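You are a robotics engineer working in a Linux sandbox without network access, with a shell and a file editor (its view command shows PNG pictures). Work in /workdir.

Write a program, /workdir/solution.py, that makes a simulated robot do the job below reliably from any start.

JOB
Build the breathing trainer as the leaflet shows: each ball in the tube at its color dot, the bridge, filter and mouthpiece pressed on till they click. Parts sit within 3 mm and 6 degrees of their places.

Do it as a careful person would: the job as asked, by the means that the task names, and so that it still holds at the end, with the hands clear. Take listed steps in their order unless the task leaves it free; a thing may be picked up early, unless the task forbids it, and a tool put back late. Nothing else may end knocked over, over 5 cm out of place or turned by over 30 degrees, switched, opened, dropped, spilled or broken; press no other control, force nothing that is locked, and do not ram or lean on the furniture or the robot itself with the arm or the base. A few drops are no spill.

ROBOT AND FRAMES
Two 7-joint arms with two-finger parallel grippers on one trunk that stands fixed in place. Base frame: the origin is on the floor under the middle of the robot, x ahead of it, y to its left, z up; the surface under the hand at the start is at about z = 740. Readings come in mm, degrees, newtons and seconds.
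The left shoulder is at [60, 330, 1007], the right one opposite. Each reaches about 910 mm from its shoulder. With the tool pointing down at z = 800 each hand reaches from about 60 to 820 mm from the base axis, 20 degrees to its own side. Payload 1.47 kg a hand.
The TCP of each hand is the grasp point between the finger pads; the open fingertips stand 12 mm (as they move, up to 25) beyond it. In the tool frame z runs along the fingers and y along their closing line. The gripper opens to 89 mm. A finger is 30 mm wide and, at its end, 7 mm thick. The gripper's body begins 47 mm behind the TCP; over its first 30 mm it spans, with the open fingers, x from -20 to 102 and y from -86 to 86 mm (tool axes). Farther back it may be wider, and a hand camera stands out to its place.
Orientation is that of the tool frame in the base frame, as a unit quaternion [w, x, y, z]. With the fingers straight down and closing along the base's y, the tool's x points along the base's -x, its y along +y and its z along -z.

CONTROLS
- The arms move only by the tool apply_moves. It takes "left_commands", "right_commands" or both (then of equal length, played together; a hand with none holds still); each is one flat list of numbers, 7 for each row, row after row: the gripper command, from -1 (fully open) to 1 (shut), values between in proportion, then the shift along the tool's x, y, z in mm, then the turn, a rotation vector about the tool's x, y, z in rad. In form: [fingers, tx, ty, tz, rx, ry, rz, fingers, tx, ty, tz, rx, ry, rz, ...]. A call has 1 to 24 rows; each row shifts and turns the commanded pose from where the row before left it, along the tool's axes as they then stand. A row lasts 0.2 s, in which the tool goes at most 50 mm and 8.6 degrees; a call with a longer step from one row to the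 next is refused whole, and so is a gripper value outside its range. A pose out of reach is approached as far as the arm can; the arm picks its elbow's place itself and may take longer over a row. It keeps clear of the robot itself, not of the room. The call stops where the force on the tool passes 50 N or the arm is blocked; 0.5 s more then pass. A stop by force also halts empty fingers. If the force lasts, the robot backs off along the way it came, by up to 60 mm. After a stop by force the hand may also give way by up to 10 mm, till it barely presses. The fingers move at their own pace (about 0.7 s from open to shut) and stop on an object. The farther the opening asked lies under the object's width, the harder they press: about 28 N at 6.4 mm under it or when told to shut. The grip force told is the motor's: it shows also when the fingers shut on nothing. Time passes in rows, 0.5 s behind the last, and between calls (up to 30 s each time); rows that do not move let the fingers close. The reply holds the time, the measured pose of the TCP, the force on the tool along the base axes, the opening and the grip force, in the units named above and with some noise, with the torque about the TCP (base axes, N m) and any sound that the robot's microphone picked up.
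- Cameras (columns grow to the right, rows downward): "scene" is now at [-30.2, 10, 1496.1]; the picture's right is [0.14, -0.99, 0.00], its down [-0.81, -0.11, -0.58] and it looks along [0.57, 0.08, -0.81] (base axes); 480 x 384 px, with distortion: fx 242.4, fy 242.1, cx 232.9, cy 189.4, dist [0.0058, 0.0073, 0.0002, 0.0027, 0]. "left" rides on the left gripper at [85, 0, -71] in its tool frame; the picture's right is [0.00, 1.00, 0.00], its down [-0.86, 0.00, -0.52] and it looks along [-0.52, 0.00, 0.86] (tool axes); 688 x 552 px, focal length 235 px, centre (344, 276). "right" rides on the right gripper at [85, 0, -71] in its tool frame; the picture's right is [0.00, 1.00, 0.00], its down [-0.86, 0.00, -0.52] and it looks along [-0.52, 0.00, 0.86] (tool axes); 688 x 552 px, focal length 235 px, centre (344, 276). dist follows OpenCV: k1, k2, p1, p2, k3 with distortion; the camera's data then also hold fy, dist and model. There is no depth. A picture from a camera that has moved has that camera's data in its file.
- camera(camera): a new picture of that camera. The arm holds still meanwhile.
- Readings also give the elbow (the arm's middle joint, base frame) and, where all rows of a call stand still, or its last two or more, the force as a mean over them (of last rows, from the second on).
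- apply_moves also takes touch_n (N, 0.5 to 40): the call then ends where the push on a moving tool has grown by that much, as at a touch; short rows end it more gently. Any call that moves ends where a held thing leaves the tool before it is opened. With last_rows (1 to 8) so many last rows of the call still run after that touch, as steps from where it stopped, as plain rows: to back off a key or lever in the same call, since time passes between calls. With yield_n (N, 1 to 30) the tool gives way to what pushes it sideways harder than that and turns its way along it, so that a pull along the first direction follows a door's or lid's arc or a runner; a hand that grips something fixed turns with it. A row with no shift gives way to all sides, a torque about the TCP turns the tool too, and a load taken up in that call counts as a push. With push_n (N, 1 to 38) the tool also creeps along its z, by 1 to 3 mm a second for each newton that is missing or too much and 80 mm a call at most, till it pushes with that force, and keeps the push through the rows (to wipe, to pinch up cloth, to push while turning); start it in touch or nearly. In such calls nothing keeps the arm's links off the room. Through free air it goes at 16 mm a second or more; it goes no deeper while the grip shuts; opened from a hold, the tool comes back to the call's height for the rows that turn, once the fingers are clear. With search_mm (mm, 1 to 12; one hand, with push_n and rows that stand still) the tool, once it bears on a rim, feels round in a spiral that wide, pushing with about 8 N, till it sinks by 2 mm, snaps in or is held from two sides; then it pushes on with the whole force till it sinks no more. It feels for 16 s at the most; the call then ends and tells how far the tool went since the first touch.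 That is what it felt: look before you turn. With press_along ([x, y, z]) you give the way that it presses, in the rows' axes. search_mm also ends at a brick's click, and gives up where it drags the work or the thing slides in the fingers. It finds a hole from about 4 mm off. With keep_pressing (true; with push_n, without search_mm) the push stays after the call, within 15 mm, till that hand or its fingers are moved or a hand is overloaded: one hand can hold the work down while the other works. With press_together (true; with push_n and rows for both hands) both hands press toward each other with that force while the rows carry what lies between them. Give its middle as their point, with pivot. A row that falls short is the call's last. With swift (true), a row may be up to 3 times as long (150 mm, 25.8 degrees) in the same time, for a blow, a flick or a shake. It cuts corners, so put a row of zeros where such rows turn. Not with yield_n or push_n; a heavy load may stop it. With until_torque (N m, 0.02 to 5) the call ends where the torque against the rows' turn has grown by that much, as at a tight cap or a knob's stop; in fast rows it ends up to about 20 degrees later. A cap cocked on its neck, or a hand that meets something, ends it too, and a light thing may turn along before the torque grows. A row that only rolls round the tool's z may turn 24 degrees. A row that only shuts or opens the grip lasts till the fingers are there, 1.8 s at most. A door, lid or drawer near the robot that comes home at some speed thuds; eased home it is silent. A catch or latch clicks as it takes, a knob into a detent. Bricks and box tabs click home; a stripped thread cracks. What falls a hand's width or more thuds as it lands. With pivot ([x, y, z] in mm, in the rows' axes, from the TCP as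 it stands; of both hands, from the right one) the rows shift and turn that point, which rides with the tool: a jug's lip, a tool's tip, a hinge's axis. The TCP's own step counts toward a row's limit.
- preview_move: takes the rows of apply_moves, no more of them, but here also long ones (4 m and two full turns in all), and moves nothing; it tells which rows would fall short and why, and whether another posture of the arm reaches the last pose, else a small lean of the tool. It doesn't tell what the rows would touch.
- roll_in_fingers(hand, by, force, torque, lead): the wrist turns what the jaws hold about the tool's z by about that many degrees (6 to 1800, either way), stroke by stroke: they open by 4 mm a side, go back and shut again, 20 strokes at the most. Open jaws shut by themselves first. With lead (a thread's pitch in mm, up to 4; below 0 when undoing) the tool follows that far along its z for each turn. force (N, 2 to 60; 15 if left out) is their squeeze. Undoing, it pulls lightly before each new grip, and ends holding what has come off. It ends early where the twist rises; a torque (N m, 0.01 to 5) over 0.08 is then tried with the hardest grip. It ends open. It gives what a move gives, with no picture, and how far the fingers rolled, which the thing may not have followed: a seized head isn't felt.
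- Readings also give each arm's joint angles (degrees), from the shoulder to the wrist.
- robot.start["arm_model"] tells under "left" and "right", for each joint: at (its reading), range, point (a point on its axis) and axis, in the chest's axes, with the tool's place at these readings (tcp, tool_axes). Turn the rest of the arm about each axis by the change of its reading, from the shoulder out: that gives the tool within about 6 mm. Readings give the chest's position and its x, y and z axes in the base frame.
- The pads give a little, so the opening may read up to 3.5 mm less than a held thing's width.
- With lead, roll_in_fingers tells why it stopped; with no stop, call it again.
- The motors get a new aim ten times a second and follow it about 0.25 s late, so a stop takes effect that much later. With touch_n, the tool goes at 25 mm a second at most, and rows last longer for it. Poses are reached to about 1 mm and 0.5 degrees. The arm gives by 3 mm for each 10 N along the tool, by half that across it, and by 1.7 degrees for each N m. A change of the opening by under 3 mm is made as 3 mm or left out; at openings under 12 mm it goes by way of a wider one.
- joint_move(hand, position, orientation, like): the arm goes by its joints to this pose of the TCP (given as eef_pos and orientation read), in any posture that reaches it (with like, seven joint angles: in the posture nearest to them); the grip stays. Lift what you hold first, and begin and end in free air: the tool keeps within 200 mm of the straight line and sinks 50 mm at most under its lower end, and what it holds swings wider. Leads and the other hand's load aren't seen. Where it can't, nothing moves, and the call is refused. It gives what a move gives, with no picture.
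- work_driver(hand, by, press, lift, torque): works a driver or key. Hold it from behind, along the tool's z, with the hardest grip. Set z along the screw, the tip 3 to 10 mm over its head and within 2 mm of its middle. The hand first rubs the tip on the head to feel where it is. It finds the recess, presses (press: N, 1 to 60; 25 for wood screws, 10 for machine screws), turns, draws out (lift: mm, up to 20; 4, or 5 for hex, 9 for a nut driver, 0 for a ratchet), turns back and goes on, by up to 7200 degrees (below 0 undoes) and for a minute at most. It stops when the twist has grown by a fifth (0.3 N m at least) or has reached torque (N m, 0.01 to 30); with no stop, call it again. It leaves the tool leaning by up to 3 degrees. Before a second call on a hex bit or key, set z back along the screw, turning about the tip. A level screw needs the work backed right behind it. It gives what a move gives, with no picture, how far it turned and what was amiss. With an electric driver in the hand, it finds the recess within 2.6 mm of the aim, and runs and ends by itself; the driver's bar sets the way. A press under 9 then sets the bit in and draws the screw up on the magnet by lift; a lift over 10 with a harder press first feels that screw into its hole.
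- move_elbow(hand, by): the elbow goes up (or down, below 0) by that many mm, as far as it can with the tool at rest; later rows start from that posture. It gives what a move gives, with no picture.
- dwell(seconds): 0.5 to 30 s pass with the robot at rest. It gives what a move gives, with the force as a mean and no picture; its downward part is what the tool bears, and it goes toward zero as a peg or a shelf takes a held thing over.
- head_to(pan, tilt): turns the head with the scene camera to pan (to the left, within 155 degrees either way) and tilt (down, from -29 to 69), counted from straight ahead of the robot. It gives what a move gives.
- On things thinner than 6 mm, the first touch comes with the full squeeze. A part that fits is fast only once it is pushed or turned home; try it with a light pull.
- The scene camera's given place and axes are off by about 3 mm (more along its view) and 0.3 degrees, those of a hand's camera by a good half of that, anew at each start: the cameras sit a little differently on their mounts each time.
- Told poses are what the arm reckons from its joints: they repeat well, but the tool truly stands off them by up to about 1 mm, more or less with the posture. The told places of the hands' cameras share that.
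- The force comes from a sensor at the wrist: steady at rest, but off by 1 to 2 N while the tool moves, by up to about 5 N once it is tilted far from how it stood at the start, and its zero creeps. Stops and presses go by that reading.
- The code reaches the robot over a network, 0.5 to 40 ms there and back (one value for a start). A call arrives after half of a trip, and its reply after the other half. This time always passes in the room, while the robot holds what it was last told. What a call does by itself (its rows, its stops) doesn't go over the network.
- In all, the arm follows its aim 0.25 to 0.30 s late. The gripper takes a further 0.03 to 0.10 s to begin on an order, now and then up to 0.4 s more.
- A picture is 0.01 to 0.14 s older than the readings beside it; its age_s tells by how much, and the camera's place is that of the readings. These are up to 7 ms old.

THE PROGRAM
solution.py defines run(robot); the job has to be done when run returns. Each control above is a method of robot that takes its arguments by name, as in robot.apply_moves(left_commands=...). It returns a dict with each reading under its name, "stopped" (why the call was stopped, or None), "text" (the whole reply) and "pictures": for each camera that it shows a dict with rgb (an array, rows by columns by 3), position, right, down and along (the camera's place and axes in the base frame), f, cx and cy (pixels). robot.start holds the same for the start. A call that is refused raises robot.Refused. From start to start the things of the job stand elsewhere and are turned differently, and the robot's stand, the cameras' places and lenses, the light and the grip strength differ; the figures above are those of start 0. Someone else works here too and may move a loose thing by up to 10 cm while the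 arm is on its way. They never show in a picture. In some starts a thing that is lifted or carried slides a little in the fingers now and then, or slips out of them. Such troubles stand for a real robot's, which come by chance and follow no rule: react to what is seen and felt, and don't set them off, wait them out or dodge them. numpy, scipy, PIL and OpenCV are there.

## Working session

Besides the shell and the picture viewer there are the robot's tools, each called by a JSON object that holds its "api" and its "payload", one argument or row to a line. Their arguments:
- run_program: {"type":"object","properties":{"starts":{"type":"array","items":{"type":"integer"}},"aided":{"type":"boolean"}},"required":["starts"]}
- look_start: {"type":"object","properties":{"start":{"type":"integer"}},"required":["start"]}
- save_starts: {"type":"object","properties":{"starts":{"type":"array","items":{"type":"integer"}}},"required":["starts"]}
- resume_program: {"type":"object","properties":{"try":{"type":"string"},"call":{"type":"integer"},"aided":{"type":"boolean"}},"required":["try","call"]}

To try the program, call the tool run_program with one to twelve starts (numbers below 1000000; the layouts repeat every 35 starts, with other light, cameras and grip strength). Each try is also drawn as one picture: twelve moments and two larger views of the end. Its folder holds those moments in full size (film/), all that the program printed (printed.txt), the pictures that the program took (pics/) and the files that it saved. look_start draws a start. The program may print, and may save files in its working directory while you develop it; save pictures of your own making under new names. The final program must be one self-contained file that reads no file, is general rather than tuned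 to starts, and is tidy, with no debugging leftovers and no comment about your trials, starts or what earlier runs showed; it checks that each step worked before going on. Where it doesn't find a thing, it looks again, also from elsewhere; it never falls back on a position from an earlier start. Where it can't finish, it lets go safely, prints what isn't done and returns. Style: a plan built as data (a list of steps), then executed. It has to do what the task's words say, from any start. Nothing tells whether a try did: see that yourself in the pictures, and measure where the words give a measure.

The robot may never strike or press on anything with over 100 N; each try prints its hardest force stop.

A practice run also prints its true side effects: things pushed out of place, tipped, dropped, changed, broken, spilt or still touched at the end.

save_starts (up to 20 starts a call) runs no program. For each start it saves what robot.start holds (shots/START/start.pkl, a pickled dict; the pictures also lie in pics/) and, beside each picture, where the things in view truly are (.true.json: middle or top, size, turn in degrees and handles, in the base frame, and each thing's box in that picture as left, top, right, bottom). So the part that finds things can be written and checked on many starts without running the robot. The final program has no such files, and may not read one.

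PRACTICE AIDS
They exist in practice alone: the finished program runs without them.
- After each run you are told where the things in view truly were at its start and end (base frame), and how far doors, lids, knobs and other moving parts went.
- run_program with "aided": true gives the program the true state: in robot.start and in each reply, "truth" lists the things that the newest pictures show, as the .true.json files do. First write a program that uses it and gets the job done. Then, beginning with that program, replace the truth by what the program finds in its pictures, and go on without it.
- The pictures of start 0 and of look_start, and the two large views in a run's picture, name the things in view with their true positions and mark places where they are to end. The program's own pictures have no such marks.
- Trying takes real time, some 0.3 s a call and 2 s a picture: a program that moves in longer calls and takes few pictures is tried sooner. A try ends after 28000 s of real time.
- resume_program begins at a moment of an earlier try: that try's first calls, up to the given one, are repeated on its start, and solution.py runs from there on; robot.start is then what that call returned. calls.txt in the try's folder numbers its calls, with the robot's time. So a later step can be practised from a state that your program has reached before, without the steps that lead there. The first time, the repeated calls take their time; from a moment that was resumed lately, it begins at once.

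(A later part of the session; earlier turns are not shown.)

```bash
cd /workdir && cat dev/p7_job.py
```

```text
# ------------------------------------------------------------------ knowing the table

class Scene:
    """What is known of the things on the table."""

    def __init__(self, base, board, leaflet):
        self.base, self.board, self.leaflet = base, board, leaflet
        self.ground = Ground(board, leaflet)
        self.plan, self.done = make_plan(BALL_COLOURS), []
        self.loose, self.views = [], []      # (thing, frame) of the parts about; the views that showed them

    @classmethod
    def glimpse(cls, views):
        """The scene as far as the head's camera makes it out; None if the kit does not show."""
        for base in search(BASE, BASE.rests[0], views, lattice((520, 0), (330, 420), 7, BOARD_Z), 3):
            board = search(BOARD, BOARD.rests[0], views, lattice(base.frame.origin, (130, 130), 10, TABLE_Z), 1)[0]
            dbg('overview', base.frame.origin, base.score, board.frame.origin, board.score)
            if BOARD.shown_by(board) and base.score > 0.22:
                spots = lattice(board.frame.origin + (250, 0, 0), (170, 300), 12, TABLE_Z)
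                leaflet = search(LEAFLET, LEAFLET.rests[0], views, spots, 1)[0]
                dbg('leaflet', leaflet.frame.origin, leaflet.frame.yaw, leaflet.score)
                return cls(base.frame, board.frame, leaflet.frame if LEAFLET.shown_by(leaflet) else None)
        return None

    def study(self, views):
        """Find everything anew in views from above."""
        self.views = views
        self.board = refit(BOARD, views, self.board, 0.4).frame
        self.ground = Ground(self.board, self.leaflet)
        for view in views:
            self.ground.learn(view)
        self.find_base(views)
        self.find_parts()
        dbg('survey', [(t.name, np.round(f.to_world(t.middle)).tolist(), round(f.lean)) for t, f in self.loose])

    def find_base(self, views):
        match = refit(BASE, views, self.base)
        if match.score < 0.55:
            for other in search(BASE, BASE.rests[0], views, lattice(self.base.origin, (130, 130), 6, BOARD_Z)):
                match = other if other.score > match.score + 0.05 else match
        dbg('base', match.frame.origin, match.frame.yaw, match.score)
        if not BASE.shown_by(match):
            raise Setback('the base is not to be seen')
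        self.base = match.frame

    def find_seat(self, step, view):
        """Measure where the step's part has to go."""
        if step.host:
            seat = self.seat(step.host)
            match = refit(step.host.thing, [view], seat)
            dbg('host', match.frame.origin - seat.origin, match.score)
            if not step.host.thing.shown_by(match):
                raise Setback(f'the {step.host.thing.name} is not where it was')
            self.base = Frame(self.base.origin + match.frame.origin - seat.origin, self.base.axes)
            return
        view.hide(self.base.to_world(rod(14, SOCKET_Z, COLUMN_Z, COLUMN)))
        for body in self.fitted_bodies(step for step in self.done if step.thing is BRIDGE):
            view.hide(body)
        self.find_base([view])

    def find_parts(self):
        """The loose parts: where they were before if they still show there, else wherever they do."""
        before, self.loose = self.loose, []
        for thing, frame in before:
            match = refit(thing, self.views, frame)
            if match.score > 1.25 * thing.rest_at(frame).sure:
                self.accept(thing, match)
        for thing, count in sorted(self.missing().items(), key=lambda item: item[0] is TUBE):
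            matches = [match for rest in thing.rests for match in search(
                thing, rest, self.views, self.ground.spots(3 if len(rest.yaws) > 4 else 2), 5 if thing is TUBE else 2)]
            for match in sorted(matches, key=lambda match: -match.score / thing.rest_at(match.frame).sure):
                self.accept(thing, match)

    def accept(self, thing, match):
        """Note a part, unless it shows too poorly or another thing takes up its place."""
        if self.missing()[thing] and thing.shown_by(match):
            others = cKDTree(np.vstack([body[::20] for body in self.bodies()]))
            if (others.query(match.frame.to_world(thing.body[::20]))[0] < 5).mean() < 0.3:
                dbg('  found', thing.name, match.frame.to_world(thing.middle), match.frame.lean, match.score)
                self.loose.append((thing, match.frame))

    def missing(self):
        needed = Counter(step.thing for step in self.plan if step not in self.done)
        return needed - Counter(thing for thing, _ in self.loose)

    def forget(self, frame):
        self.loose = [part for part in self.loose if part[1] is not frame]

    def dot_colours(self):
        dots = self.base.to_world([(DOT_X, y, PLATE_Z) for y in SLOTS])
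        fits = {colour: sum(view.sample(view.cue(colour), view.project(dots))
                            * view.sample(view.clear, view.project(dots)) for view in self.views)
                for colour in BALL_COLOURS}
        return max(permutations(BALL_COLOURS), key=lambda order: sum(fits[c][i] for i, c in enumerate(order)))

    def seat(self, step):
        return self.base.times(Frame(vec(*step.seat), np.eye(3)))

    def seated(self, step, view):
        """The frame of the step's part if the view shows it in its place, else None."""
        thing, seat = step.thing, self.seat(step)
        if step.action == 'drop_in':
            chroma = np.median(view.sample(view.cue('chroma'), view.project(seat.to_world(sphere(5)))), axis=0)
            dbg('seated', step.name, bearing(chroma), np.linalg.norm(chroma))
            shown = abs(wrap(bearing(chroma) - COLOURS[thing.colour].hue)) < 65 and np.linalg.norm(chroma) > 0.15
            return seat if shown else None
        match = fit(thing.shape, [view], seat, (1, 1, 0, 0, 0, 8 * thing.square), pivot=thing.middle)
        dbg('seated', step.name, match.frame.origin - seat.origin, wrap(match.frame.yaw - seat.yaw), match.score)
        if match.score < 0.75 * thing.rests[0].sure or np.linalg.norm(match.frame.origin - seat.origin) > 6:
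            return None
        if thing is MOUTHPIECE:
            match = fit(thing.shape.drawing(), [view], match.frame, (1, 1, 1, 1, 1, 6), pivot=thing.middle, trust=0.001)
            dbg('   edges', match.frame.origin - seat.origin, wrap(match.frame.yaw - seat.yaw), match.score)
        return match.frame

    def fitted_bodies(self, steps):
        return [self.seat(step).to_world(step.thing.body) for step in steps]

    def bodies(self):
        return [self.base.to_world(BASE.body), *self.fitted_bodies(self.done),
                *(frame.to_world(thing.body) for thing, frame in self.loose)]

    def terrain(self, taken, spared=None):
        """The heights of things, but for the one that is being taken."""
        unseen = self.missing() - Counter([taken])
        return Terrain(self.ground, self.bodies(), max([0] + [thing.length for thing in unseen]), spared)


# ------------------------------------------------------------------ doing it

Load = namedtuple('Load', 'thing held contact width')


class Job:
    # Rounds of places to look from: ahead of the board's middle, out to the hand's side, yaw.
    LOOKOUTS = (((-60, 110, 35), (0, 260, 35)),
                ((110, 120, 50), (90, 330, 70)),
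                ((-120, 300, 80), (-110, 40, 30)))
    LOOKOUT_Z = 1000
    STIFFNESS = (6.0, 6.0, 2.0)     # of an arm that points down, in N/mm
    HARDEST_PRESS = 44

    def __init__(self, robot):
        self.robot = robot
        self.arms = [Arm(robot, 'left'), Arm(robot, 'right')]
        self.scene = self.load = None
        self.tried = []         # the poses of all grasps so far
        self.unsure = False     # whether the table has to be looked over before going on

    # ---- looking

    def overview(self):
        """Get the arms out of the way and find the kit with the head's camera."""
        for arm in self.arms:
            arm.go_home()
        for pan in (None, 0, 25, -25):
            if pan is not None:
                self.robot.head_to(pan=pan, tilt=55)
            picture = self.robot.camera(camera='scene')['pictures']['scene']
            scene = Scene.glimpse([View(picture, picture['position'])])
            if scene:
                return scene
        raise Setback('the kit is not to be seen')

    def look_round(self, lookouts):
        views = []
        for arm in sorted(self.arms, key=lambda arm: arm is not self.arm):
            self.use(arm)
            arm.set_fingers(FULL_OPENING)
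            snapshots = []
            for ahead, aside, yaw in lookouts:
                point = vec(*self.scene.board.origin[:2] + (ahead, arm.side * aside), self.LOOKOUT_Z)
                pose = arm.posed(point, arm.side * yaw)
                if arm.reaches(pose):
                    self.travel(pose)
                    snapshots.append(arm.snapshot())
            if snapshots and arm.lens is None:
                arm.gauge_camera(snapshots)
                dbg('lens', arm.name, arm.lens - CAMERA_MOUNT.origin)
            views += [arm.view(snapshot) for snapshot in snapshots]
        return views

    def survey(self):
        """Look over the table, from more and more places, until all the parts show."""
        views = []
        for lookouts in self.LOOKOUTS:
            views += self.look_round(lookouts)
            self.scene.study(views)
            if not self.scene.missing():
                break
        self.unsure = False

    def look(self):
        view = self.arm.look()
        self.scene.ground.learn(view)
        return view

    def views_of_base(self):
        """One view after the other: from just over where the hand is, then from the front."""
        arm, base = self.arm, self.scene.base
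        arm.move(self.route(arm, arm.aim, FULL_OPENING)[-1].shifted(15 * UP))
        arm.set_fingers(FULL_OPENING)
        yield self.look()
        for yaw in (0, 40, -40):
            self.travel(arm.posed(base.to_world((-30, 0, 235)), base.yaw + yaw * arm.side))
            yield self.look()

    # ---- getting about

    def terrain(self):
        return self.scene.terrain(self.load and self.load.thing)

    def moving_points(self, opening):
        """Hand and load in the tool's frame."""
        points = hand_points(opening)
        return np.vstack([points, self.load.held.to_world(self.load.thing.body[::9])]) if self.load else points

    def arch(self, arm, poses, opening):
        """Heights for the poses of a way, such that it arches over the known things.
        A load stays low otherwise; an empty hand also clears any part that may have been moved."""
        points, terrain = self.moving_points(opening), self.terrain()
        level, heights = BOARD_Z + (45 if self.load else 135), []
        for pose in poses:
            placed = arm.bulk(pose.at_height(0), points)
            out = min(np.linalg.norm((pose.point - end.point)[:2]) for end in (poses[0], poses[-1]))
            cruise = min(level - placed[:, 2].min(), pose.point[2] + 3 * out)
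            heights.append(max(terrain.depths(placed, 14).max() + 18, pose.point[2], arm.ceiling(pose, cruise)))
        return np.array(heights)

    def route(self, arm, goal, opening):
        """A way to the goal, or to as near above it as is clear all round: straight,
        or bent toward the shoulder if the arm would have to stretch too far."""
        start, ways = arm.aim, []
        length = np.linalg.norm((goal.point - start.point)[:2])
        inward = unit((arm.shoulder - (start.point + goal.point) / 2) * (1, 1, 0))
        for bend in (0, 60, 120, 180):
            half = 1 + int((length + 2 * bend) / 28 + math.hypot(goal.yaw - start.yaw, goal.tilt - start.tilt) / 14)
            shares = np.linspace(0, 1, 2 * half + 1)
            poses = [start.toward(goal, share).shifted(inward * bend * (1 - abs(2 * share - 1))) for share in shares]
            heights = self.arch(arm, poses, opening)
            corners = upper_hull(shares, heights)
            heights = np.interp(shares, shares[corners], heights[corners])
            poses = [pose.at_height(z) for pose, z in zip(poses, heights)]
            stretches = [arm.stretch(pose) for pose in poses]
            ways.append([poses[i] for i in sorted({*corners, half if bend else 0})])
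            if max(stretches) < max(625, stretches[0] + 5, stretches[-1] + 5):
                return ways[-1]
        return ways[0]

    def travel(self, goal):
        self.arm.move(*self.route(self.arm, goal, self.arm.width), shift=20 if self.load else 40)
        dbg('travel', self.arm.name, self.arm.aim.point, goal.yaw, goal.tilt, self.arm.reading('joint angles'))

    def descend(self, goal, slack=0):
        """Go straight down to the goal, or to just over whatever is met within the slack of it."""
        arm = self.arm
        above = goal.at_height(arm.aim.point[2])
        if np.linalg.norm(above.point - arm.aim.point) + abs(above.yaw - arm.aim.yaw) > 1:
            arm.move(above)
        if arm.feel(goal, 5):
            if arm.tool.origin[2] > goal.point[2] + slack or not slack:
                raise Setback(f'something is in the way of the {arm.name} hand')
            arm.move(arm.aim.shifted(2 * UP))

    def park(self):
        if self.arm.aim is not self.arm.home:
            self.travel(self.arm.home)
            self.arm.go_home()

    def use(self, arm):
        if arm is not self.arm:
            self.park()
            self.arm = arm

    # ---- taking hold and letting go

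    def choose_grasp(self, thing, frame, onward, arms):
        """The best grasp that one of these arms can reach, and that arm; onward is where the part goes next."""
        scene = self.scene
        scene.forget(frame)
        terrain = scene.terrain(thing, frame.to_world(thing.body))
        scene.loose.append((thing, frame))
        nearest = min(arms, key=lambda arm: arm.side * (scene.base.origin[1] - frame.origin[1]))
        options = [(grasp.cost + 8 * (arm is not nearest) + abs(grasp.pose.yaw - arm.aim.yaw) / 90
                    + 50 * (arm.stretch(Pose(onward, 0, 0)) > 635)
                    + 20 * sum(grasp.pose.resembles(pose) for pose in self.tried), arm, grasp)
                   for arm in arms for grasp in grasps(arm, thing, frame, terrain)]
        refused = set()
        for cost, arm, grasp in sorted(options, key=lambda option: option[0]):
            key = arm, round(grasp.pose.yaw), grasp.pose.tilt
            if key not in refused and len(refused) < 24:
                if arm.reaches(*self.route(arm, grasp.pose.shifted(HOVER * UP), grasp.opening), grasp.pose):
                    dbg('grasp', thing.name, arm.name, 'cost', cost, grasp.pose.point, grasp.pose.yaw, grasp.pose.tilt, grasp.opening, grasp.contact, 'refused', len(refused))
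                    return arm, grasp
                refused.add(key)
        raise Setback(f'no way to take the {thing.name}')
< truncated lines 300-337 >
...) * (1, 0, 1)
        self.load = Load(thing, Frame(grasp.held.origin - off, grasp.held.axes), grasp.contact, arm.width)
        arm.move(arm.aim.shifted(18 * UP), shift=9)

    def check_grip(self):
        if self.arm.width < 8:
            raise Setback(f'the {self.load.thing.name} has slipped out')

    def gauge_load(self, view):
        """Measure how the part sits in the fingers now, nearly as before or slid; tell whether it shows."""
        self.check_grip()
        load, tool = self.load, self.arm.asked
        if load.thing.shape.spherical:
            return True
        body = load.held.to_world(load.thing.body)
        view.hide(tool.to_world(body[abs(body[:, 1]) < load.width / 2 - 1]), clear=1)
        near, slid = (fit(load.thing.shape.drawing(), [view], tool.times(load.held),
                          (across, 0.3, down, 0.4, swing, 6 * (load.thing is MOUTHPIECE)),
                          turn(tool.yaw), load.held.to_local(load.contact))
                      for across, down, swing in ((1.5, 0.3, 1.2), (0.6, 5, 3.6)))
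        match = slid if slid.score > max(1.15 * near.score + 0.02, 0.25) else near
        dbg('in hand', load.thing.name, 'foot off', (match.frame.origin - tool.times(load.held).origin) @ turn(tool.yaw), 'turn', Rotation.from_matrix(match.frame.axes @ tool.times(load.held).axes.T).as_rotvec(degrees=True) @ turn(tool.yaw), 'score', near.score, slid.score, 'w', self.arm.width, 'SLID' * (match is slid))
        if match.score < 0.12:
            return False
        self.load = load._replace(held=tool.inverse().times(match.frame))
        view.hide(match.frame.to_world(load.thing.body))
        return True

    def ease(self):
        """Take the load off the tool by asking it to be where it is."""
        self.arm.rest()
        self.arm.play([self.arm.aim._replace(point=self.arm.tool.origin)] * 2, 5)
        dbg('eased', self.arm.reading('force'))

    def let_go(self, gap):
        """Open the fingers a little and rise clear."""
        self.arm.set_fingers(min(self.arm.width + 2 * gap, FULL_OPENING))
        self.load = None
        self.arm.move(self.arm.aim.shifted(30 * UP), shift=10)

    def choose_spot(self, upright):
        """A free spot for the middle of the held part, and the tool's pose there."""
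        arm, thing, held, terrain = self.arm, self.load.thing, self.load.held, self.terrain()
        spots = lattice(self.scene.board.origin, np.subtract(BOARD_HALF, 35), 20, BOARD_Z).reshape(-1, 3)
        options = []
        for spot, yaw in product(spots[terrain.depths(spots, 30) < 1], range(0, 360, 30)):
            middle = spot + thing.rests[not upright].height * UP
            pose = arm.posed(*carrying(held, thing.middle, middle, yaw, upright))
            wrist = np.linalg.norm(pose.frame.to_world((0, 0, -250)) - arm.shoulder)
            cost = arm.strain(pose) + abs(wrist - 430) / 50 + np.linalg.norm(pose.point - arm.aim.point) / 150
            in_the_way = abs(self.scene.base.to_local(spot)[1] - 10) < 130
            crowded = sum(terrain.depths(spot, margin) > 1 for margin in (45, 60, 90))
            options.append((cost + 2 * crowded + 12 * in_the_way, middle, pose))
        points = np.vstack([hand_points(self.load.width + 28), held.to_world(thing.body[::9])])
        options = [(cost + terrain.risk(arm.bulk(pose.shifted(3 * UP), points)), middle, pose)
                   for cost, middle, pose in sorted(options, key=lambda option: option[0])[:400]]
        for cost, middle, pose in sorted(options, key=lambda option: option[0])[:120:3]:
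            then = grasps(arm, thing, pose.frame.times(held), terrain)[:1] if not upright else []
            if cost < 100 and (upright or then and then[0].cost < 25 and arm.reaches(then[0].pose)):
                if arm.reaches(*self.route(arm, pose, arm.width), pose):
                    dbg('spot', upright, middle, pose.yaw, pose.tilt, cost)
                    return middle, pose
        raise Setback(f'no room to put the {thing.name} down')

    def put_down(self):
        """Put the held part on a free spot of the board, upright if the grasp allows; give its frame."""
        arm, thing = self.arm, self.load.thing
        upright = not thing.waists or can_stand(self.load.held, self.load.width)
        middle, pose = self.choose_spot(upright)
        self.travel(pose.shifted(20 * UP))
        if upright and thing.waists and self.gauge_load(self.look()):
            pose = carrying(self.load.held, thing.middle, middle, pose.yaw)
            arm.move(pose.at_height(arm.aim.point[2]))
        self.descend(pose.shifted(15 * UP))
        arm.feel(pose.shifted(-10 * UP), 3, shift=2)
        dbg('down', arm.tool.origin - pose.point, arm.reading('force'))
        self.check_grip()
        self.ease()
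        frame = pose.frame.times(self.load.held)
        frame = Frame(middle - thing.middle, turn(frame.yaw)) if upright else frame
        self.scene.loose.append((thing, frame))
        self.let_go(14)
        return frame

    # ---- bringing a part home

    def placing(self, step, yaw, height):
        """The tool pose that holds the part over its seat with its origin at this height."""
        base, held = self.scene.base, self.load.held
        foot = base.to_world((*step.seat[:2], height))
        pose = self.arm.posed(*carrying(held, (0, 0, 0), foot, base.yaw + yaw))
        askew = wrap(pose.frame.times(held).yaw - base.yaw, 180) if step.thing.square else 0
        return carrying(held, (0, 0, 0), foot, pose.yaw - askew)

    def choose_stance(self, step):
        terrain, costs = self.terrain(), []
        for yaw, offset in step.stances:
            lookout = self.placing(step, yaw, step.entry).shifted(self.scene.base.axes @ offset)
            points = np.vstack([lookout.frame.to_world(self.moving_points(self.arm.width)),
                                self.placing(step, yaw, step.seat[2]).frame.to_world(hand_points(self.arm.width))])
            costs.append(self.arm.strain(lookout) + 1.5 * len(costs) + terrain.risk(points))
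        dbg('stance', costs)
        return step.stances[np.argmin(costs)]

    def line_up(self, step):
        """Carry the part to just over its seat, measuring both on the way; give the tool's yaw."""
        arm, scene = self.arm, self.scene
        yaw, (*aside, above) = self.choose_stance(step)
        height = max(step.entry + above, COLUMN_Z + 14)
        for _ in range(4):
            before, held = scene.seat(step), self.load.held
            lookout = self.placing(step, yaw, height).shifted(scene.base.axes @ (*aside, 0))
            if np.linalg.norm((lookout.point - arm.aim.point)[:2]) > 8:
                self.travel(lookout)
            self.descend(lookout)
            view = self.look()
            if not self.gauge_load(view):
                raise Setback(f'the {step.thing.name} does not show in the fingers')
            scene.find_seat(step, view)
            if max(np.linalg.norm(scene.seat(step).origin - before.origin),
                   np.linalg.norm(self.load.held.origin - held.origin)) < 7:
                if height == step.entry + above:
                    arm.move(self.placing(step, yaw, height), shift=12)
                    return yaw
                height = step.entry + above
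        raise Setback('things keep shifting')

    def push(self, zero, lowest, most):
        """Push down harder and harder, giving way sideways, till something clicks,
        the TCP is that low or the force that high."""
        arm = self.arm
        force = arm.reading('force') - zero
        while 'snap' not in arm.sounds and force[2] < most and arm.tool.origin[2] > lowest:
            goal = arm.aim.shifted(vec(*(force / self.STIFFNESS)[:2], -1.5 if force[2] > most - 10 else -2.5))
            if arm.play([goal] * 3, 5):
                break
            force = arm.reading('force') - zero
            dbg('push', arm.tool.origin[2] - lowest, force, arm.sounds)

    def thread(self, step, yaw, force):
        """Lower the part past the rim of what takes it, feeling round the aim if need be.
        Give the tool's pose with the part seated, and the force's reading in free air."""
        arm = self.arm
        over, seated = (self.placing(step, yaw, height) for height in (step.entry + 3, step.seat[2]))
        inside = seated.point[2] + step.entry - step.seat[2] - step.sinks
        self.descend(over)
        zero, arm.sounds = arm.rest(), ''
        nudges = [vec(0, 0, 0)] + [turn(angle) @ (radius, 0, 0) for radius, count in ((1.5, 6), (3, 8))
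                                   for angle in np.arange(count) * 360 / count + yaw]
        for nudge in nudges:
            if nudge.any():
                arm.play([arm.aim.at_height(over.point[2]), over.shifted(nudge)], 5)
            arm.feel(seated.shifted(nudge - 3 * UP), 3.5, shift=2)
            dbg('thread', nudge, 'short', arm.tool.origin[2] - seated.point[2], 'off', (arm.tool.origin - seated.point)[:2], 'F', arm.reading('force') - zero, arm.sounds)
            self.push(zero, inside, force)
            self.check_grip()
            if arm.tool.origin[2] <= inside:
                return seated, zero
        raise Setback(f'the {step.thing.name} does not go in')

    def set_in(self, step, yaw):
        self.thread(step, yaw, 4)
        self.ease()
        self.let_go(6)

    def drop_in(self, step, yaw):
        self.descend(self.placing(step, yaw, step.entry))
        self.arm.rest()
        self.check_grip()
        self.let_go(5)

    def press_on(self, step, yaw):
        """Press the part on while holding it; if it slides in the fingers, with their tips."""
        arm = self.arm
        seated, zero = self.thread(step, yaw, 9)
        self.push(zero, seated.point[2] - 5, self.HARDEST_PRESS)
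        self.ease()
        top = arm.tool.times(self.load.held).to_world(step.thing.length * UP)
        self.let_go(3.5 if step.thing is MOUTHPIECE else 5)
        if 'snap' not in arm.sounds:
            top[2] = self.scene.seat(step).origin[2] + step.thing.length
            touch = seated._replace(point=top - seated.frame.axes @ (0, 0, fingertip_reach(0)))
            arm.move(arm.aim.at_height(max(arm.aim.point[2], touch.point[2] + 20)))
            arm.set_fingers(0)
            self.descend(touch.shifted(14 * UP))
            zero = arm.rest()
            arm.feel(touch.shifted(-4 * UP), 4, shift=2)
            self.push(zero, touch.point[2] - 5, self.HARDEST_PRESS)
            self.ease()
            arm.move(arm.aim.shifted(30 * UP), shift=10)
        if 'snap' not in arm.sounds:
            raise Setback(f'the {step.thing.name} did not click')

    def confirm(self, step):
        """See that the part sits where it belongs; give its frame."""
        for view in self.views_of_base():
            frame = self.scene.seated(step, view)
            if frame:
                return frame
        self.scene.done.remove(step)
        raise Setback(f'the {step.thing.name} is not in its place')

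    def straighten(self, thing, frame, askew):
        """Take hold of a seated part that stands askew, and twist it into line with the base."""
        arm, grip = self.arm, thing.grips[0]
        point = frame.to_world((grip.height + fingertip_reach(grip.width) - grip.bite) * UP)
        pose = arm.posed(point, self.scene.base.yaw + askew + 90 * arm.side)
        arm.set_fingers(grip.width + 12)
        self.travel(pose.shifted(HOVER * UP))
        self.descend(pose)
        arm.set_fingers(0)
        arm.move(pose._replace(yaw=pose.yaw - askew))
        self.ease()
        self.let_go(3.5)

    def stand_up(self, thing, frame):
        """Get a part upright, by way of a better place if need be; give its frame."""
        for _ in range(3):
            if thing.lies(frame):
                self.pick(thing, frame, self.scene.board.origin)
                frame = self.put_down()
        if thing.lies(frame):
            raise Setback(f'the {thing.name} will not stand')
        return frame

    def steady_parts(self):
        """Stand up what lies on its side, before it rolls away."""
        for thing, frame in list(self.scene.loose):
            self.stand_up(thing, frame)

    def fetch(self, step):
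        thing, scene = step.thing, self.scene
        parts = [frame for other, frame in scene.loose if other is thing]
        if not parts:
            raise Setback(f'the {thing.name} is not to be seen')
        frame = min(parts, key=lambda frame: 5 * frame.lean + np.linalg.norm(frame.origin - scene.base.origin))
        self.pick(thing, self.stand_up(thing, frame), scene.base.to_world((*step.seat[:2], 150)))

    def carry_out(self, step):
        if step not in self.scene.done:
            self.fetch(step)
            getattr(self, step.action)(step, self.line_up(step))
            self.scene.done.append(step)
        for _ in range(3):
            frame = self.confirm(step)
            askew = wrap(frame.yaw - self.scene.base.yaw, 180)
            if step.thing is not MOUTHPIECE or abs(askew) < 3:
                return
            self.straighten(step.thing, frame, askew)
        raise Setback(f'the {step.thing.name} stays askew')

    # ---- going through the plan

    def recover(self):
        """Get the hand empty and clear after a setback."""
        arm = self.arm
        arm.play([arm.aim.shifted(25 * UP)], 10)
        for _ in range(2):
            if self.load and arm.width < 8:
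                self.load = None
            if self.load:
                with suppress(Setback):
                    self.put_down()
        if self.load:
            arm.feel(arm.aim.at_height(TABLE_Z), 4)
            self.let_go(8)

    def persist(self, name, action, tries=6):
        """Try something, looking over the table anew after each setback; tell whether it worked."""
        for _ in range(tries):
            try:
                if self.unsure and self.scene:
                    self.survey()
                action()
                return True
            except (Setback, self.robot.Refused) as setback:
                print(f'{name}: {setback}')
                dbg('SETBACK', setback)
                self.unsure = True
            with suppress(Setback, self.robot.Refused):
                self.recover()
        return False

    def prepare(self):
        self.scene = None
        self.scene = self.overview()
        self.survey()
        self.scene.plan = make_plan(self.scene.dot_colours())

    def run(self):
        if not self.persist('finding the kit', self.prepare):
            print('not done: all of it')
            return
        self.persist('standing parts up', self.steady_parts, 3)
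        steps = list(self.scene.plan)
        while steps and self.persist(steps[0].name, partial(self.carry_out, steps[0])):
            del steps[0]
        with suppress(Setback, self.robot.Refused):
            self.park()
        for step in steps:
            print('not done:', step.name)


def run(robot):
    Job(robot).run()
```

{"api": "resume_program", "payload": {
  "try": "019_start218",
  "call": 327
}}

```text
start 218: the program ran to its end; ended at 522 s after 89 calls; force stops 1, the hardest at 103 N; side effects: none; picture: runs/020_start218/film.png
truly, at the start (base frame, mm): air tube middle [490.0, 47.0, 801.0], turned 27.0 degrees; float ball middle [391.0, -323.0, 760.0], turned 51.0 degrees; air tube middle [442.0, 127.0, 801.0], turned 102.0 degrees; float ball middle [368.0, 143.0, 760.0], turned -27.0 degrees; air tube middle [415.0, 47.0, 801.0], turned 78.0 degrees; float ball middle [399.0, -187.0, 760.0], turned 180.0 degrees; top bridge middle [355.0, -60.0, 759.0], turned -90.0 degrees; air filter middle [466.0, -196.0, 768.0], turned -3.0 degrees; hose mouthpiece middle [583.0, -234.0, 760.0], turned 61.0 degrees; trainer base middle [458.0, -80.0, 809.0], turned -90.0 degrees; trainer kit board middle [440.0, -80.0, 750.0], turned -90.0 degrees; day cup middle [510.0, -474.0, 755.0], turned -90.0 degrees; day cup middle [580.0, -453.0, 755.0], turned -90.0 degrees; breathing trainer leaflet middle [790.0, -42.0, 873.0], turned -79.0 degrees; timer battery middle [660.0, -467.0, 769.0], turned -90.0 degrees
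truly, at the end (base frame, mm): air tube middle [482.0, -59.0, 817.0], turned 53.0 degrees; float ball middle [482.0, -59.0, 776.0], turned 179.0 degrees; air tube middle [478.0, -128.0, 817.0], turned 116.0 degrees; float ball middle [480.0, -94.0, 776.0], turned -126.0 degrees; air tube middle [480.0, -94.0, 817.0], turned 106.0 degrees; float ball middle [479.0, -128.0, 776.0], turned -95.0 degrees; top bridge middle [481.0, -77.0, 873.0], turned -93.0 degrees; air filter middle [440.0, -23.0, 785.0], turned -126.0 degrees; hose mouthpiece middle [440.0, -23.0, 833.0], turned 98.0 degrees; day cup middle [510.0, -474.0, 755.0], turned -90.0 degrees; day cup middle [510.0, -547.0, 755.0], turned -90.0 degrees; day cup middle [580.0, -453.0, 755.0], turned -90.0 degrees; day cup middle [580.0, -525.0, 755.0], turned -90.0 degrees; trainer base middle [461.0, -76.0, 809.0], turned -93.0 degrees; trainer kit board middle [440.0, -80.0, 750.0], turned -90.0 degrees; day cup middle [510.0, -620.0, 755.0], turned -90.0 degrees
mouthpiece on the filter: something is in the way of the right hand
```

```bash
cd /workdir && sed -n 298,340p dev/p7_job.py; cat dev/p5_arm.py dev/p6_plan.py
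```

```text
                refused.add(key)
        raise Setback(f'no way to take the {thing.name}')

    def look_closely(self, grasp, lying):
        """A view from over the grasp; before it one from the side, which tells the height of a lying part."""
        hover, views = grasp.pose.shifted(HOVER * UP), []
        across = hover.frame.axes[:, 1]
        self.arm.set_fingers(grasp.opening)
        for aside in (45, 0) if lying else (0,):
            self.travel(hover.shifted(across * math.copysign(aside, across @ (self.arm.shoulder - hover.point))))
            views.append(self.look())
        return views

    def pick(self, thing, frame, onward):
        """Look at a part from close by, then take it."""
        arm, grasp = self.choose_grasp(thing, frame, onward, self.arms)
        self.use(arm)
        for _ in range(3):
            views = self.look_closely(grasp, thing.lies(frame))
            match = locate(thing, views, frame)
            shift = np.linalg.norm(match.frame.to_world(thing.middle) - frame.to_world(thing.middle))
            dbg('hover', thing.name, match.frame.to_world(thing.middle), match.frame.yaw, match.frame.lean, 'shift', shift, 'score', match.score)
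            if not thing.shown_by(match):
                raise Setback(f'the {thing.name} is not where it was')
            self.scene.forget(frame)
            frame = match.frame
            grasp = self.choose_grasp(thing, frame, onward, [arm])[1]
            if shift < 8 and abs(grasp.pose.yaw - arm.aim.yaw) < 20:
                break
        arm.set_fingers(grasp.opening)
        self.travel(grasp.pose.at_height(arm.aim.point[2]))
        self.tried.append(grasp.pose)
        self.descend(grasp.pose, slack=3)
        arm.set_fingers(0)
        dbg('closed', arm.width, arm.tool.origin - grasp.pose.point, arm.reading('force'))
        if not -4 < arm.width - grasp.width < 3.5:
            arm.set_fingers(grasp.opening)
            raise Setback(f'the fingers missed the {thing.name}')
        self.scene.forget(frame)
        off = grasp.pose.frame.to_local(arm.tool.origin) * (1, 0, 1)
        self.load = Load(thing, Frame(grasp.held.origin - off, grasp.held.axes), grasp.contact, arm.width)
        arm.move(arm.aim.shifted(18 * UP), shift=9)



# ------------------------------------------------------------------ an arm

@lru_cache
def hand_points(opening):
    in_sight, rest = hand_blocks(round(opening))
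    return np.vstack(in_sight + rest)


class Arm:
    """Moves one hand through poses, and keeps track of the pose last asked of it."""

    HOME_JOINTS = [-6, -38, 0, 135, 0, 83, -126]
    ROW_SHIFT, ROW_TURN, ROWS = 40, 8, 24
    WRIST_BEHIND, WRIST_ASIDE = 247, 76
    WRIST = block((-200, 40, 100, -60, 60), (-245, 20, 122, -85, 85), 18)

    def __init__(self, robot, name):
        self.robot, self.name, self.reply = robot, name, robot.start
        self.side = 1 if name == 'left' else -1
        self.shoulder = vec(60, 330 * self.side, 1007)
        self.home = Pose(vec(350, 360 * self.side, 1050), 60 * self.side, 0)
        self.aim, self.asked = self.home, self.home.frame
        self.opening = FULL_OPENING
        self.lens = None        # where the camera truly sits on the tool
        self.sounds = ''

    def call(self, control, **arguments):
        self.reply = control(**arguments)
        self.sounds += ' '.join(line for line in self.reply['text'].splitlines() if line.startswith('heard'))

    def reading(self, name):
        return np.array(self.reply[f'{self.name}_{name}'])

    @property
    def width(self):
        return float(self.reading('width'))

    @property
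    def tool(self):
        axes = Rotation.from_quat(self.reading('orientation'), scalar_first=True).as_matrix()
        return Frame(self.reading('eef_pos'), axes)

    def posed(self, point, yaw, tilt=0):
        """A pose with its yaw counted so that the wrist needn't turn through its stop."""
        outward = bearing(point - self.shoulder)
        return Pose(point, outward + self.side * (self.side * (yaw - outward) % 360), tilt)

    def stretch(self, pose):
        """How far from the shoulder the wrist has to be."""
        x, y, z = pose.frame.to_local(self.shoulder)
        return math.hypot(z + self.WRIST_BEHIND, math.hypot(x, y) - self.WRIST_ASIDE)

    def bulk(self, pose, points):
        """Where these points of the tool are in this pose, and the wrist's housing, which juts toward the shoulder."""
        wrist = self.WRIST @ turn(180 + pose.yaw - bearing(self.shoulder - pose.point)).T
        return pose.frame.to_world(np.vstack([points, wrist]))

    def ceiling(self, pose, wish):
        """The wished height, or the nearest one below it at which this pose is in easy reach."""
        heights = np.arange(wish, pose.point[2], -10)
        return next((z for z in heights if self.stretch(pose.at_height(z)) < 615), pose.point[2])

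    def strain(self, pose):
        """A cost for poses near the end of the arm's reach or the wrist's stop, or far from the usual yaw."""
        turned, stretch = self.side * (pose.yaw - bearing(pose.point - self.shoulder)), self.stretch(pose)
        return abs(turned - 90) / 90 + max(0, stretch - 580) / 8 + 100 * (not 22 < turned < 335 or stretch > 640)

    def rows(self, path, shift, swing):
        rows, pose, frame = [], self.aim, self.asked
        for goal in path:
            count = max(1, math.ceil(np.linalg.norm(goal.point - pose.point) / shift),
                        math.ceil(math.hypot(goal.yaw - pose.yaw, goal.tilt - pose.tilt) / swing))
            for i in range(1, count + 1):
                waypoint = pose.toward(goal, i / count)
                step, frame = frame.inverse().times(waypoint.frame), waypoint.frame
                rows.append((waypoint, [1 - 2 * self.opening / FULL_OPENING, *step.origin,
                                        *Rotation.from_matrix(step.axes).as_rotvec()]))
            pose = goal
        return rows

    def commands(self, rows):
        return {self.name + '_commands': [float(value) for _, row in rows for value in row]}

    def reaches(self, *path):
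        rows = self.rows(path, 1000, 50)
        if len(rows) > self.ROWS:
            return False
        try:
            return 'every row is in reach' in self.robot.preview_move(**self.commands(rows))['text']
        except self.robot.Refused:
            return False

    def take_as_asked(self, tool):
        """Count the moves to come from where the tool truly is."""
        yaw = self.aim.yaw + wrap(tool.yaw - self.aim.yaw)
        self.aim, self.asked = Pose(tool.origin, yaw, tilt_for(tool.axes[2])), tool

    def play(self, path, shift, **options):
        """Go through the poses; tell why the arm stopped, if it did."""
        rows = self.rows(path, shift, self.ROW_TURN)
        for i in range(0, len(rows), self.ROWS):
            part = rows[i:i + self.ROWS]
            self.call(self.robot.apply_moves, **self.commands(part), **options)
            self.aim, self.asked = part[-1][0], part[-1][0].frame
            if self.reply['stopped']:
                self.aim = min((pose for pose, _ in part), key=lambda pose: (
                    np.linalg.norm(pose.point - self.tool.origin) + abs(wrap(pose.yaw - self.tool.yaw))))
                self.take_as_asked(self.tool)
                return self.reply['stopped']
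        return None

    def move(self, *path, shift=ROW_SHIFT):
        stopped = self.play(path, shift)
        if stopped:
            raise Setback(f'the {self.name} arm {stopped}')
        if np.linalg.norm(self.tool.origin - self.aim.point) > 6:
            self.take_as_asked(self.tool)
            raise Setback(f'the {self.name} arm fell short')

    def feel(self, goal, force, shift=5):
        """Move until the tool touches something; tell whether it did."""
        stopped = self.play([goal], shift, touch_n=force) or ''
        if 'blocked' in stopped:
            raise Setback(f'the {self.name} arm {stopped}')
        return bool(stopped)

    def set_fingers(self, opening):
        self.opening = opening
        self.play([self.aim], self.ROW_SHIFT)

    def rest(self):
        """Stand still; give the force on the tool."""
        self.call(self.robot.dwell, seconds=0.5)
        return self.reading('force')

    def go_home(self):
        frame = self.home.frame
        self.call(self.robot.joint_move, hand=self.name, position=frame.origin.tolist(), like=self.HOME_JOINTS,
                  orientation=Rotation.from_matrix(frame.axes).as_quat(scalar_first=True).tolist())
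        self.aim, self.asked = self.home, frame

    def snapshot(self):
        """A picture taken at rest, and the tool's frame in it."""
        self.rest()
        picture = self.robot.camera(camera=self.name)['pictures'][self.name]
        axes = np.array([picture['right'], picture['down'], picture['along']]).T @ CAMERA_MOUNT.axes.T
        self.take_as_asked(Frame(self.reading('eef_pos'), Rotation.from_matrix(axes).as_matrix()))
        return picture, self.asked

    def gauge_camera(self, snapshots):
        """Find where the camera sits from where the open fingers show in its pictures."""
        axes = dict(zip(('right', 'down', 'along'), CAMERA_MOUNT.axes.T))
        views = [View({**picture, **axes}, CAMERA_MOUNT.origin) for picture, _ in snapshots]
        match = fit(FINGERS, views, Frame(np.zeros(3), np.eye(3)), (2, 2, 2, 0, 0, 0))
        self.lens = CAMERA_MOUNT.origin - match.frame.origin

    def view(self, snapshot):
        picture, tool = snapshot
        view = View(picture, tool.to_world(self.lens))
        for part in hand_blocks(round(self.width))[0]:
            view.hide(tool.to_world(part))
        return view

    def look(self):
        return self.view(self.snapshot())


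# ------------------------------------------------------------------ grasps

HOVER = 45      # how far over its grasp the hand looks at a part

# A hold names a place on a thing, the tool's yaw and tilt, and the place's spot on the pads.
Hold = namedtuple('Hold', 'cost frame width height yaw tilt shift bite')
# held: the thing's frame in the tool's; contact: where the pads touch it, in the tool's frame.
Grasp = namedtuple('Grasp', 'cost pose opening width held contact')


def upright_holds(thing, frame):
    headings = (frame.yaw + 90, frame.yaw - 90) if thing.square else range(0, 360, 15)
    for (rank, grip), yaw in product(enumerate(thing.grips), headings):
        for shift in (0,) if grip.tilt else (0, 4, -4, 8, -8):
            yield Hold(14 * rank + 0.7 * abs(shift), frame, grip.width, grip.height, yaw, grip.tilt, shift, grip.bite)


def lying_holds(thing, frame):
    """The hand slants toward one end, so that a quarter turn of it can stand the thing up."""
    for toward, (width, along), slant, side, depth in product(
            (1, -1), thing.waists, (55, 45, 35, 25, 17, 9, 0), (1, -1), (11, 8.5, 4)):
        end = frame.times(Frame(thing.length * UP, turn(0, 180))) if thing is TUBE and toward < 0 else frame
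        sine, cosine = math.sin(math.radians(slant)), math.cos(math.radians(slant))
        shift = max(0, 15 - depth / (2 * sine)) if slant else 0
        yield Hold(abs(slant - 38) / 10 + (11 - depth) ** 1.5, end, width, along, bearing(-side * toward * frame.axes[:, 2]),
                   side * slant, side * shift, (depth - (15 - shift) * sine) / cosine)


def carrying(held, point, place, yaw, upright=True):
    """The tool pose with this yaw that brings a point of a held thing, upright or level, to a place."""
    axis = held.axes[:, 2]
    pose = Pose(np.zeros(3), yaw, tilt_for(axis if upright else np.cross((0, np.sign(axis[0]), 0), axis)))
    return pose.shifted(place - pose.frame.to_world(held.to_world(point)))


def can_stand(held, width):
    """Whether hand and wrist keep off the floor when they stand the held thing upright."""
    pose = carrying(held, np.zeros(3), np.zeros(3), 0)
    return abs(pose.tilt) < 62 and pose.frame.to_world(hand_points(width))[:, 2].min() > 12


def grasps(arm, thing, frame, terrain):
    """The grasps that keep the hand off all known things, best first."""
    lying, found = thing.lies(frame), []
    for hold in (lying_holds if lying else upright_holds)(thing, frame):
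        contact = vec(hold.shift, 0, fingertip_reach(hold.width) - hold.bite)
        point = hold.frame.to_world(hold.height * UP) - turn(hold.yaw, 180 - hold.tilt) @ contact
        pose = arm.posed(point, hold.yaw, hold.tilt)
        held = pose.frame.inverse().times(hold.frame)
        sight = np.linspace(pose.frame.to_world(CAMERA_MOUNT.origin) + HOVER * UP, frame.to_world(thing.middle), 20)
        cost = (hold.cost + arm.strain(pose) + 6 * (terrain.depths(sight[:-2], 8, True).max() > 0)
                + 30 * (lying and not can_stand(held, hold.width)))
        for gap, toll in ((8, 0), (4, 2.5)):
            points = np.vstack([hand_points(hold.width + 2 * gap), hand_points(hold.width)])
            risk = terrain.risk(arm.bulk(pose, points))
            found.append(Grasp(cost + toll + risk, pose, hold.width + 2 * gap, hold.width, held, contact))
    return sorted((grasp for grasp in found if grasp.cost < 100), key=lambda grasp: grasp.cost)


# ------------------------------------------------------------------ the plan

# seat: where the part's origin belongs, in the base's frame; entry: its height where it first
# meets what takes it; sinks: how far beyond that a light push takes it if it is lined up;
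# stances: tool yaws to choose from, each with the offset from the entry at which the hand's camera
# sees both the part and its seat; action: the method of Job that brings it home; host: the step
# whose part takes it, if the base does not.
Step = namedtuple('Step', 'name thing seat entry sinks stances action host', defaults=(None,))


def make_plan(dot_colours):
    """The leaflet's steps, in its order."""
    slots = list(zip(SLOTS, dot_colours))
    tubes = [Step(f'tube at the {colour} dot', TUBE, (SOCKET_X, y, PLATE_Z), SOCKET_Z, 4.5,
                  [(90, (-70, 0, 14)), (90, (35, 0, 14))], 'set_in') for y, colour in slots]
    balls = [Step(f'{colour} ball in its tube', BALLS[colour], (SOCKET_X, y, PLATE_Z + 11), 132, 0,
                  [(0, (-35, 0, 14))], 'drop_in') for y, colour in slots]
    bridge = Step('bridge on the tubes', BRIDGE, (SOCKET_X, 0, 113.5), COLUMN_Z, 4,
                  [(90, (-80, 70, 14)), (-90, (-80, -70, 14))], 'press_on')
    air_filter = Step('filter on the port', FILTER, (*PORT, 16), PORT_Z, 8,
                      [(yaw, (-5, 0, 45)) for yaw in (0, 15, -15)], 'press_on')
    mouthpiece = Step('mouthpiece on the filter', MOUTHPIECE, (*PORT, 42.5), 55, 3.75,
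                      [(90, (-35, 0, 14)), (-90, (-35, 0, 14))], 'press_on', air_filter)
    return [*tubes, *balls, bridge, air_filter, mouthpiece]
```

```bash
cd /workdir && cat runs/020_start218/dbg.txt | cut -c1-220 | tail -70; cat runs/020_start218/printed.txt; tail -45 runs/020_start218/calls.txt | cut -c1-200
```

```text
[3] overview [453.51 -74.94 749.  ] 0.28 [430.99 -78.47 749.  ] 0.57
[3] leaflet [684.84 -56.8  740.  ] 9.31 0.81
[6] travel left [ 370.99   31.53 1000.  ] 35.0 0 [  14.5   -9.8   27.3  120.9    5.    67.7 -105.4]
[10] travel left [ 430.99  181.53 1000.  ] 35.0 0 [   7.5  -14.8   13.4  126.4    3.3   68.  -125.8]
[12] lens left [ 2.26 -0.78 -2.54]
[13] travel left [ 350.  360. 1050.] 60 0 [  -7.2  -37.2    0.6  136.     0.8   81.4 -126.7]
[17] travel right [ 370.99 -188.47 1000.  ] -35.0 0 [   9.9  -27.    12.5  136.6    6.    69.9 -126. ]
[21] travel right [ 430.99 -338.47 1000.  ] -35.0 0 [   2.4  -19.8   -3.2  131.1   -1.4   69.1 -145.3]
[23] lens right [ 0.79  1.94 -1.51]
[23] base [462.3  -76.48 749.  ] -3.01 0.6
[23]   found mouthpiece [ 515.04 -247.07  791.5 ] 0.0 0.5
[23] survey [('mouthpiece', [515.0, -247.0, 792.0], 0)]
[24] grasp mouthpiece right cost 0.5 [ 515.04 -247.07  834.  ] -50.3 0 33 [ 0.  0. 13.] refused 0
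[26] travel right [ 515.04 -247.07  879.  ] -50.3 0 [   6.3    5.2    4.   126.3   -0.1   48.2 -119.1]
[28] hover mouthpiece [ 514.66 -246.03  791.5 ] 30.36 0.0 shift 1.1 score 0.47
[29] grasp mouthpiece right cost 0.32 [ 514.66 -246.03  834.  ] -59.64 0 33 [ 0.  0. 13.] refused 0
[31] travel right [ 514.66 -246.03  878.6 ] -59.64 0 [   7.     5.1    3.7  126.3   -0.7   48.5 -109.3]
[33] closed 16.8 [ 0.64  0.43 -0.6 ] [ 0.3  0.2 -0.1]
[34] stance [np.float64(13.620655918496826), np.float64(13.120749002723956)]
[35] travel right [406.06 -22.41 968.4 ] -84.01 0.0 [ 20.9  -1.   20.6 117.9   0.7  63.1 -54.9]
[38] in hand mouthpiece foot off [-0.41 -0.59  0.07] turn [-0.42  0.69 -4.08] score 0.35 0.38 w 16.8 
[38] host [-0.96  0.42  0.  ] 0.68
[42] in hand mouthpiece foot off [-0.05  0.22  0.12] turn [ 0.05 -0.02  1.83] score 0.38 0.4 w 16.8 
[42] host [0.53 0.03 0.  ] 0.65
[46] thread [0. 0. 0.] short 10.08 off [-0.46  0.04] F [-0.2  0.2  0.2] 
[47] push 0.93 [-0.2  0.1  1.9] 
[48] push 0.23 [-0.7  0.   3.3] 
[49] push -0.47 [-1.3 -0.7  4.8] 
[50] push 10.68 [-1.4  0.3  5.7] 
[51] push 10.18 [-2.5 -1.4  9.3] 
[52] push 9.78 [-2.7 -1.4 12.1] 
[53] push 9.18 [-3.  -1.9 15. ] 
[54] push 8.78 [-3.  -1.8 17.1] 
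[55] push 4.48 [-1.5 -0.9 14.3] heard: snap
[57] eased [0.5 0.5 0. ]
[63] seated mouthpiece on the filter [0.19 0.48 0.  ] 6.08 0.5
[63]    edges [-0.01  0.7   1.14] 11.74 0.49
[65] travel right [440.68 -22.09 926.21] -81.27 0 [ 19.7   6.7  19.9 116.3  -2.5  57.6 -58.1]
[66] SETBACK something is in the way of the right hand
[70] travel right [ 374.89 -190.31 1000.  ] -35.0 0 [  16.9  -26.     6.   136.4    2.8   69.4 -123.5]
[74] travel right [ 434.89 -340.31 1000.  ] -35.0 0 [   9.3  -19.5   -9.7  130.7   -3.5   68.5 -143.4]
[77] travel right [ 350. -360. 1050.] -60 0 [   2.9  -37.5   -6.5  136.1   -3.9   81.2 -121.8]
[81] travel left [ 374.89   29.69 1000.  ] 35.0 0 [  12.7   -9.1   28.8  119.9    5.3   68.2 -105.9]
[85] travel left [ 434.89  179.69 1000.  ] 35.0 0 [   5.7  -14.4   15.   126.     3.8   67.8 -126. ]
[87] base [462.4 -76.  749. ] -3.59 0.58
[87] survey []
[88] travel left [ 350.  360. 1050.] 60 0 [  -8.3  -36.9    1.8  135.5    0.9   81.4 -127.1]
[89] wall 127.08 cpu 9.65
mouthpiece on the filter: something is in the way of the right hand
372 473.2 s dwell
373 474.7 s apply_moves
374 475.9 s apply_moves
375 477.1 s apply_moves
376 478.2 s apply_moves
377 479.4 s apply_moves
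378 480.6 s apply_moves
379 481.8 s apply_moves
380 482.9 s apply_moves
381 484.1 s apply_moves
382 485.3 s apply_moves
383 486.3 s dwell
384 487.4 s apply_moves
385 488.4 s apply_moves
386 489.6 s apply_moves
387 490.4 s apply_moves
388 491.6 s apply_moves
389 492.6 s dwell
390 492.6 s camera
391 494.1 s apply_moves
392 495.1 s apply_moves
393 497.1 s apply_moves
394 498.2 s apply_moves
395 499.4 s apply_moves
396 499.4 s preview_move
397 501.4 s apply_moves
398 502.4 s dwell
399 502.4 s camera
400 502.5 s preview_move
401 504.4 s apply_moves
402 505.4 s dwell
403 505.4 s camera
404 507.1 s apply_moves
405 508.0 s joint_move
406 508.8 s apply_moves
407 508.8 s preview_move
408 512.2 s apply_moves
409 513.2 s dwell
410 513.2 s camera
411 513.2 s preview_move
412 515.9 s apply_moves
413 516.9 s dwell
414 516.9 s camera
415 520.7 s apply_moves
416 521.5 s joint_move
```

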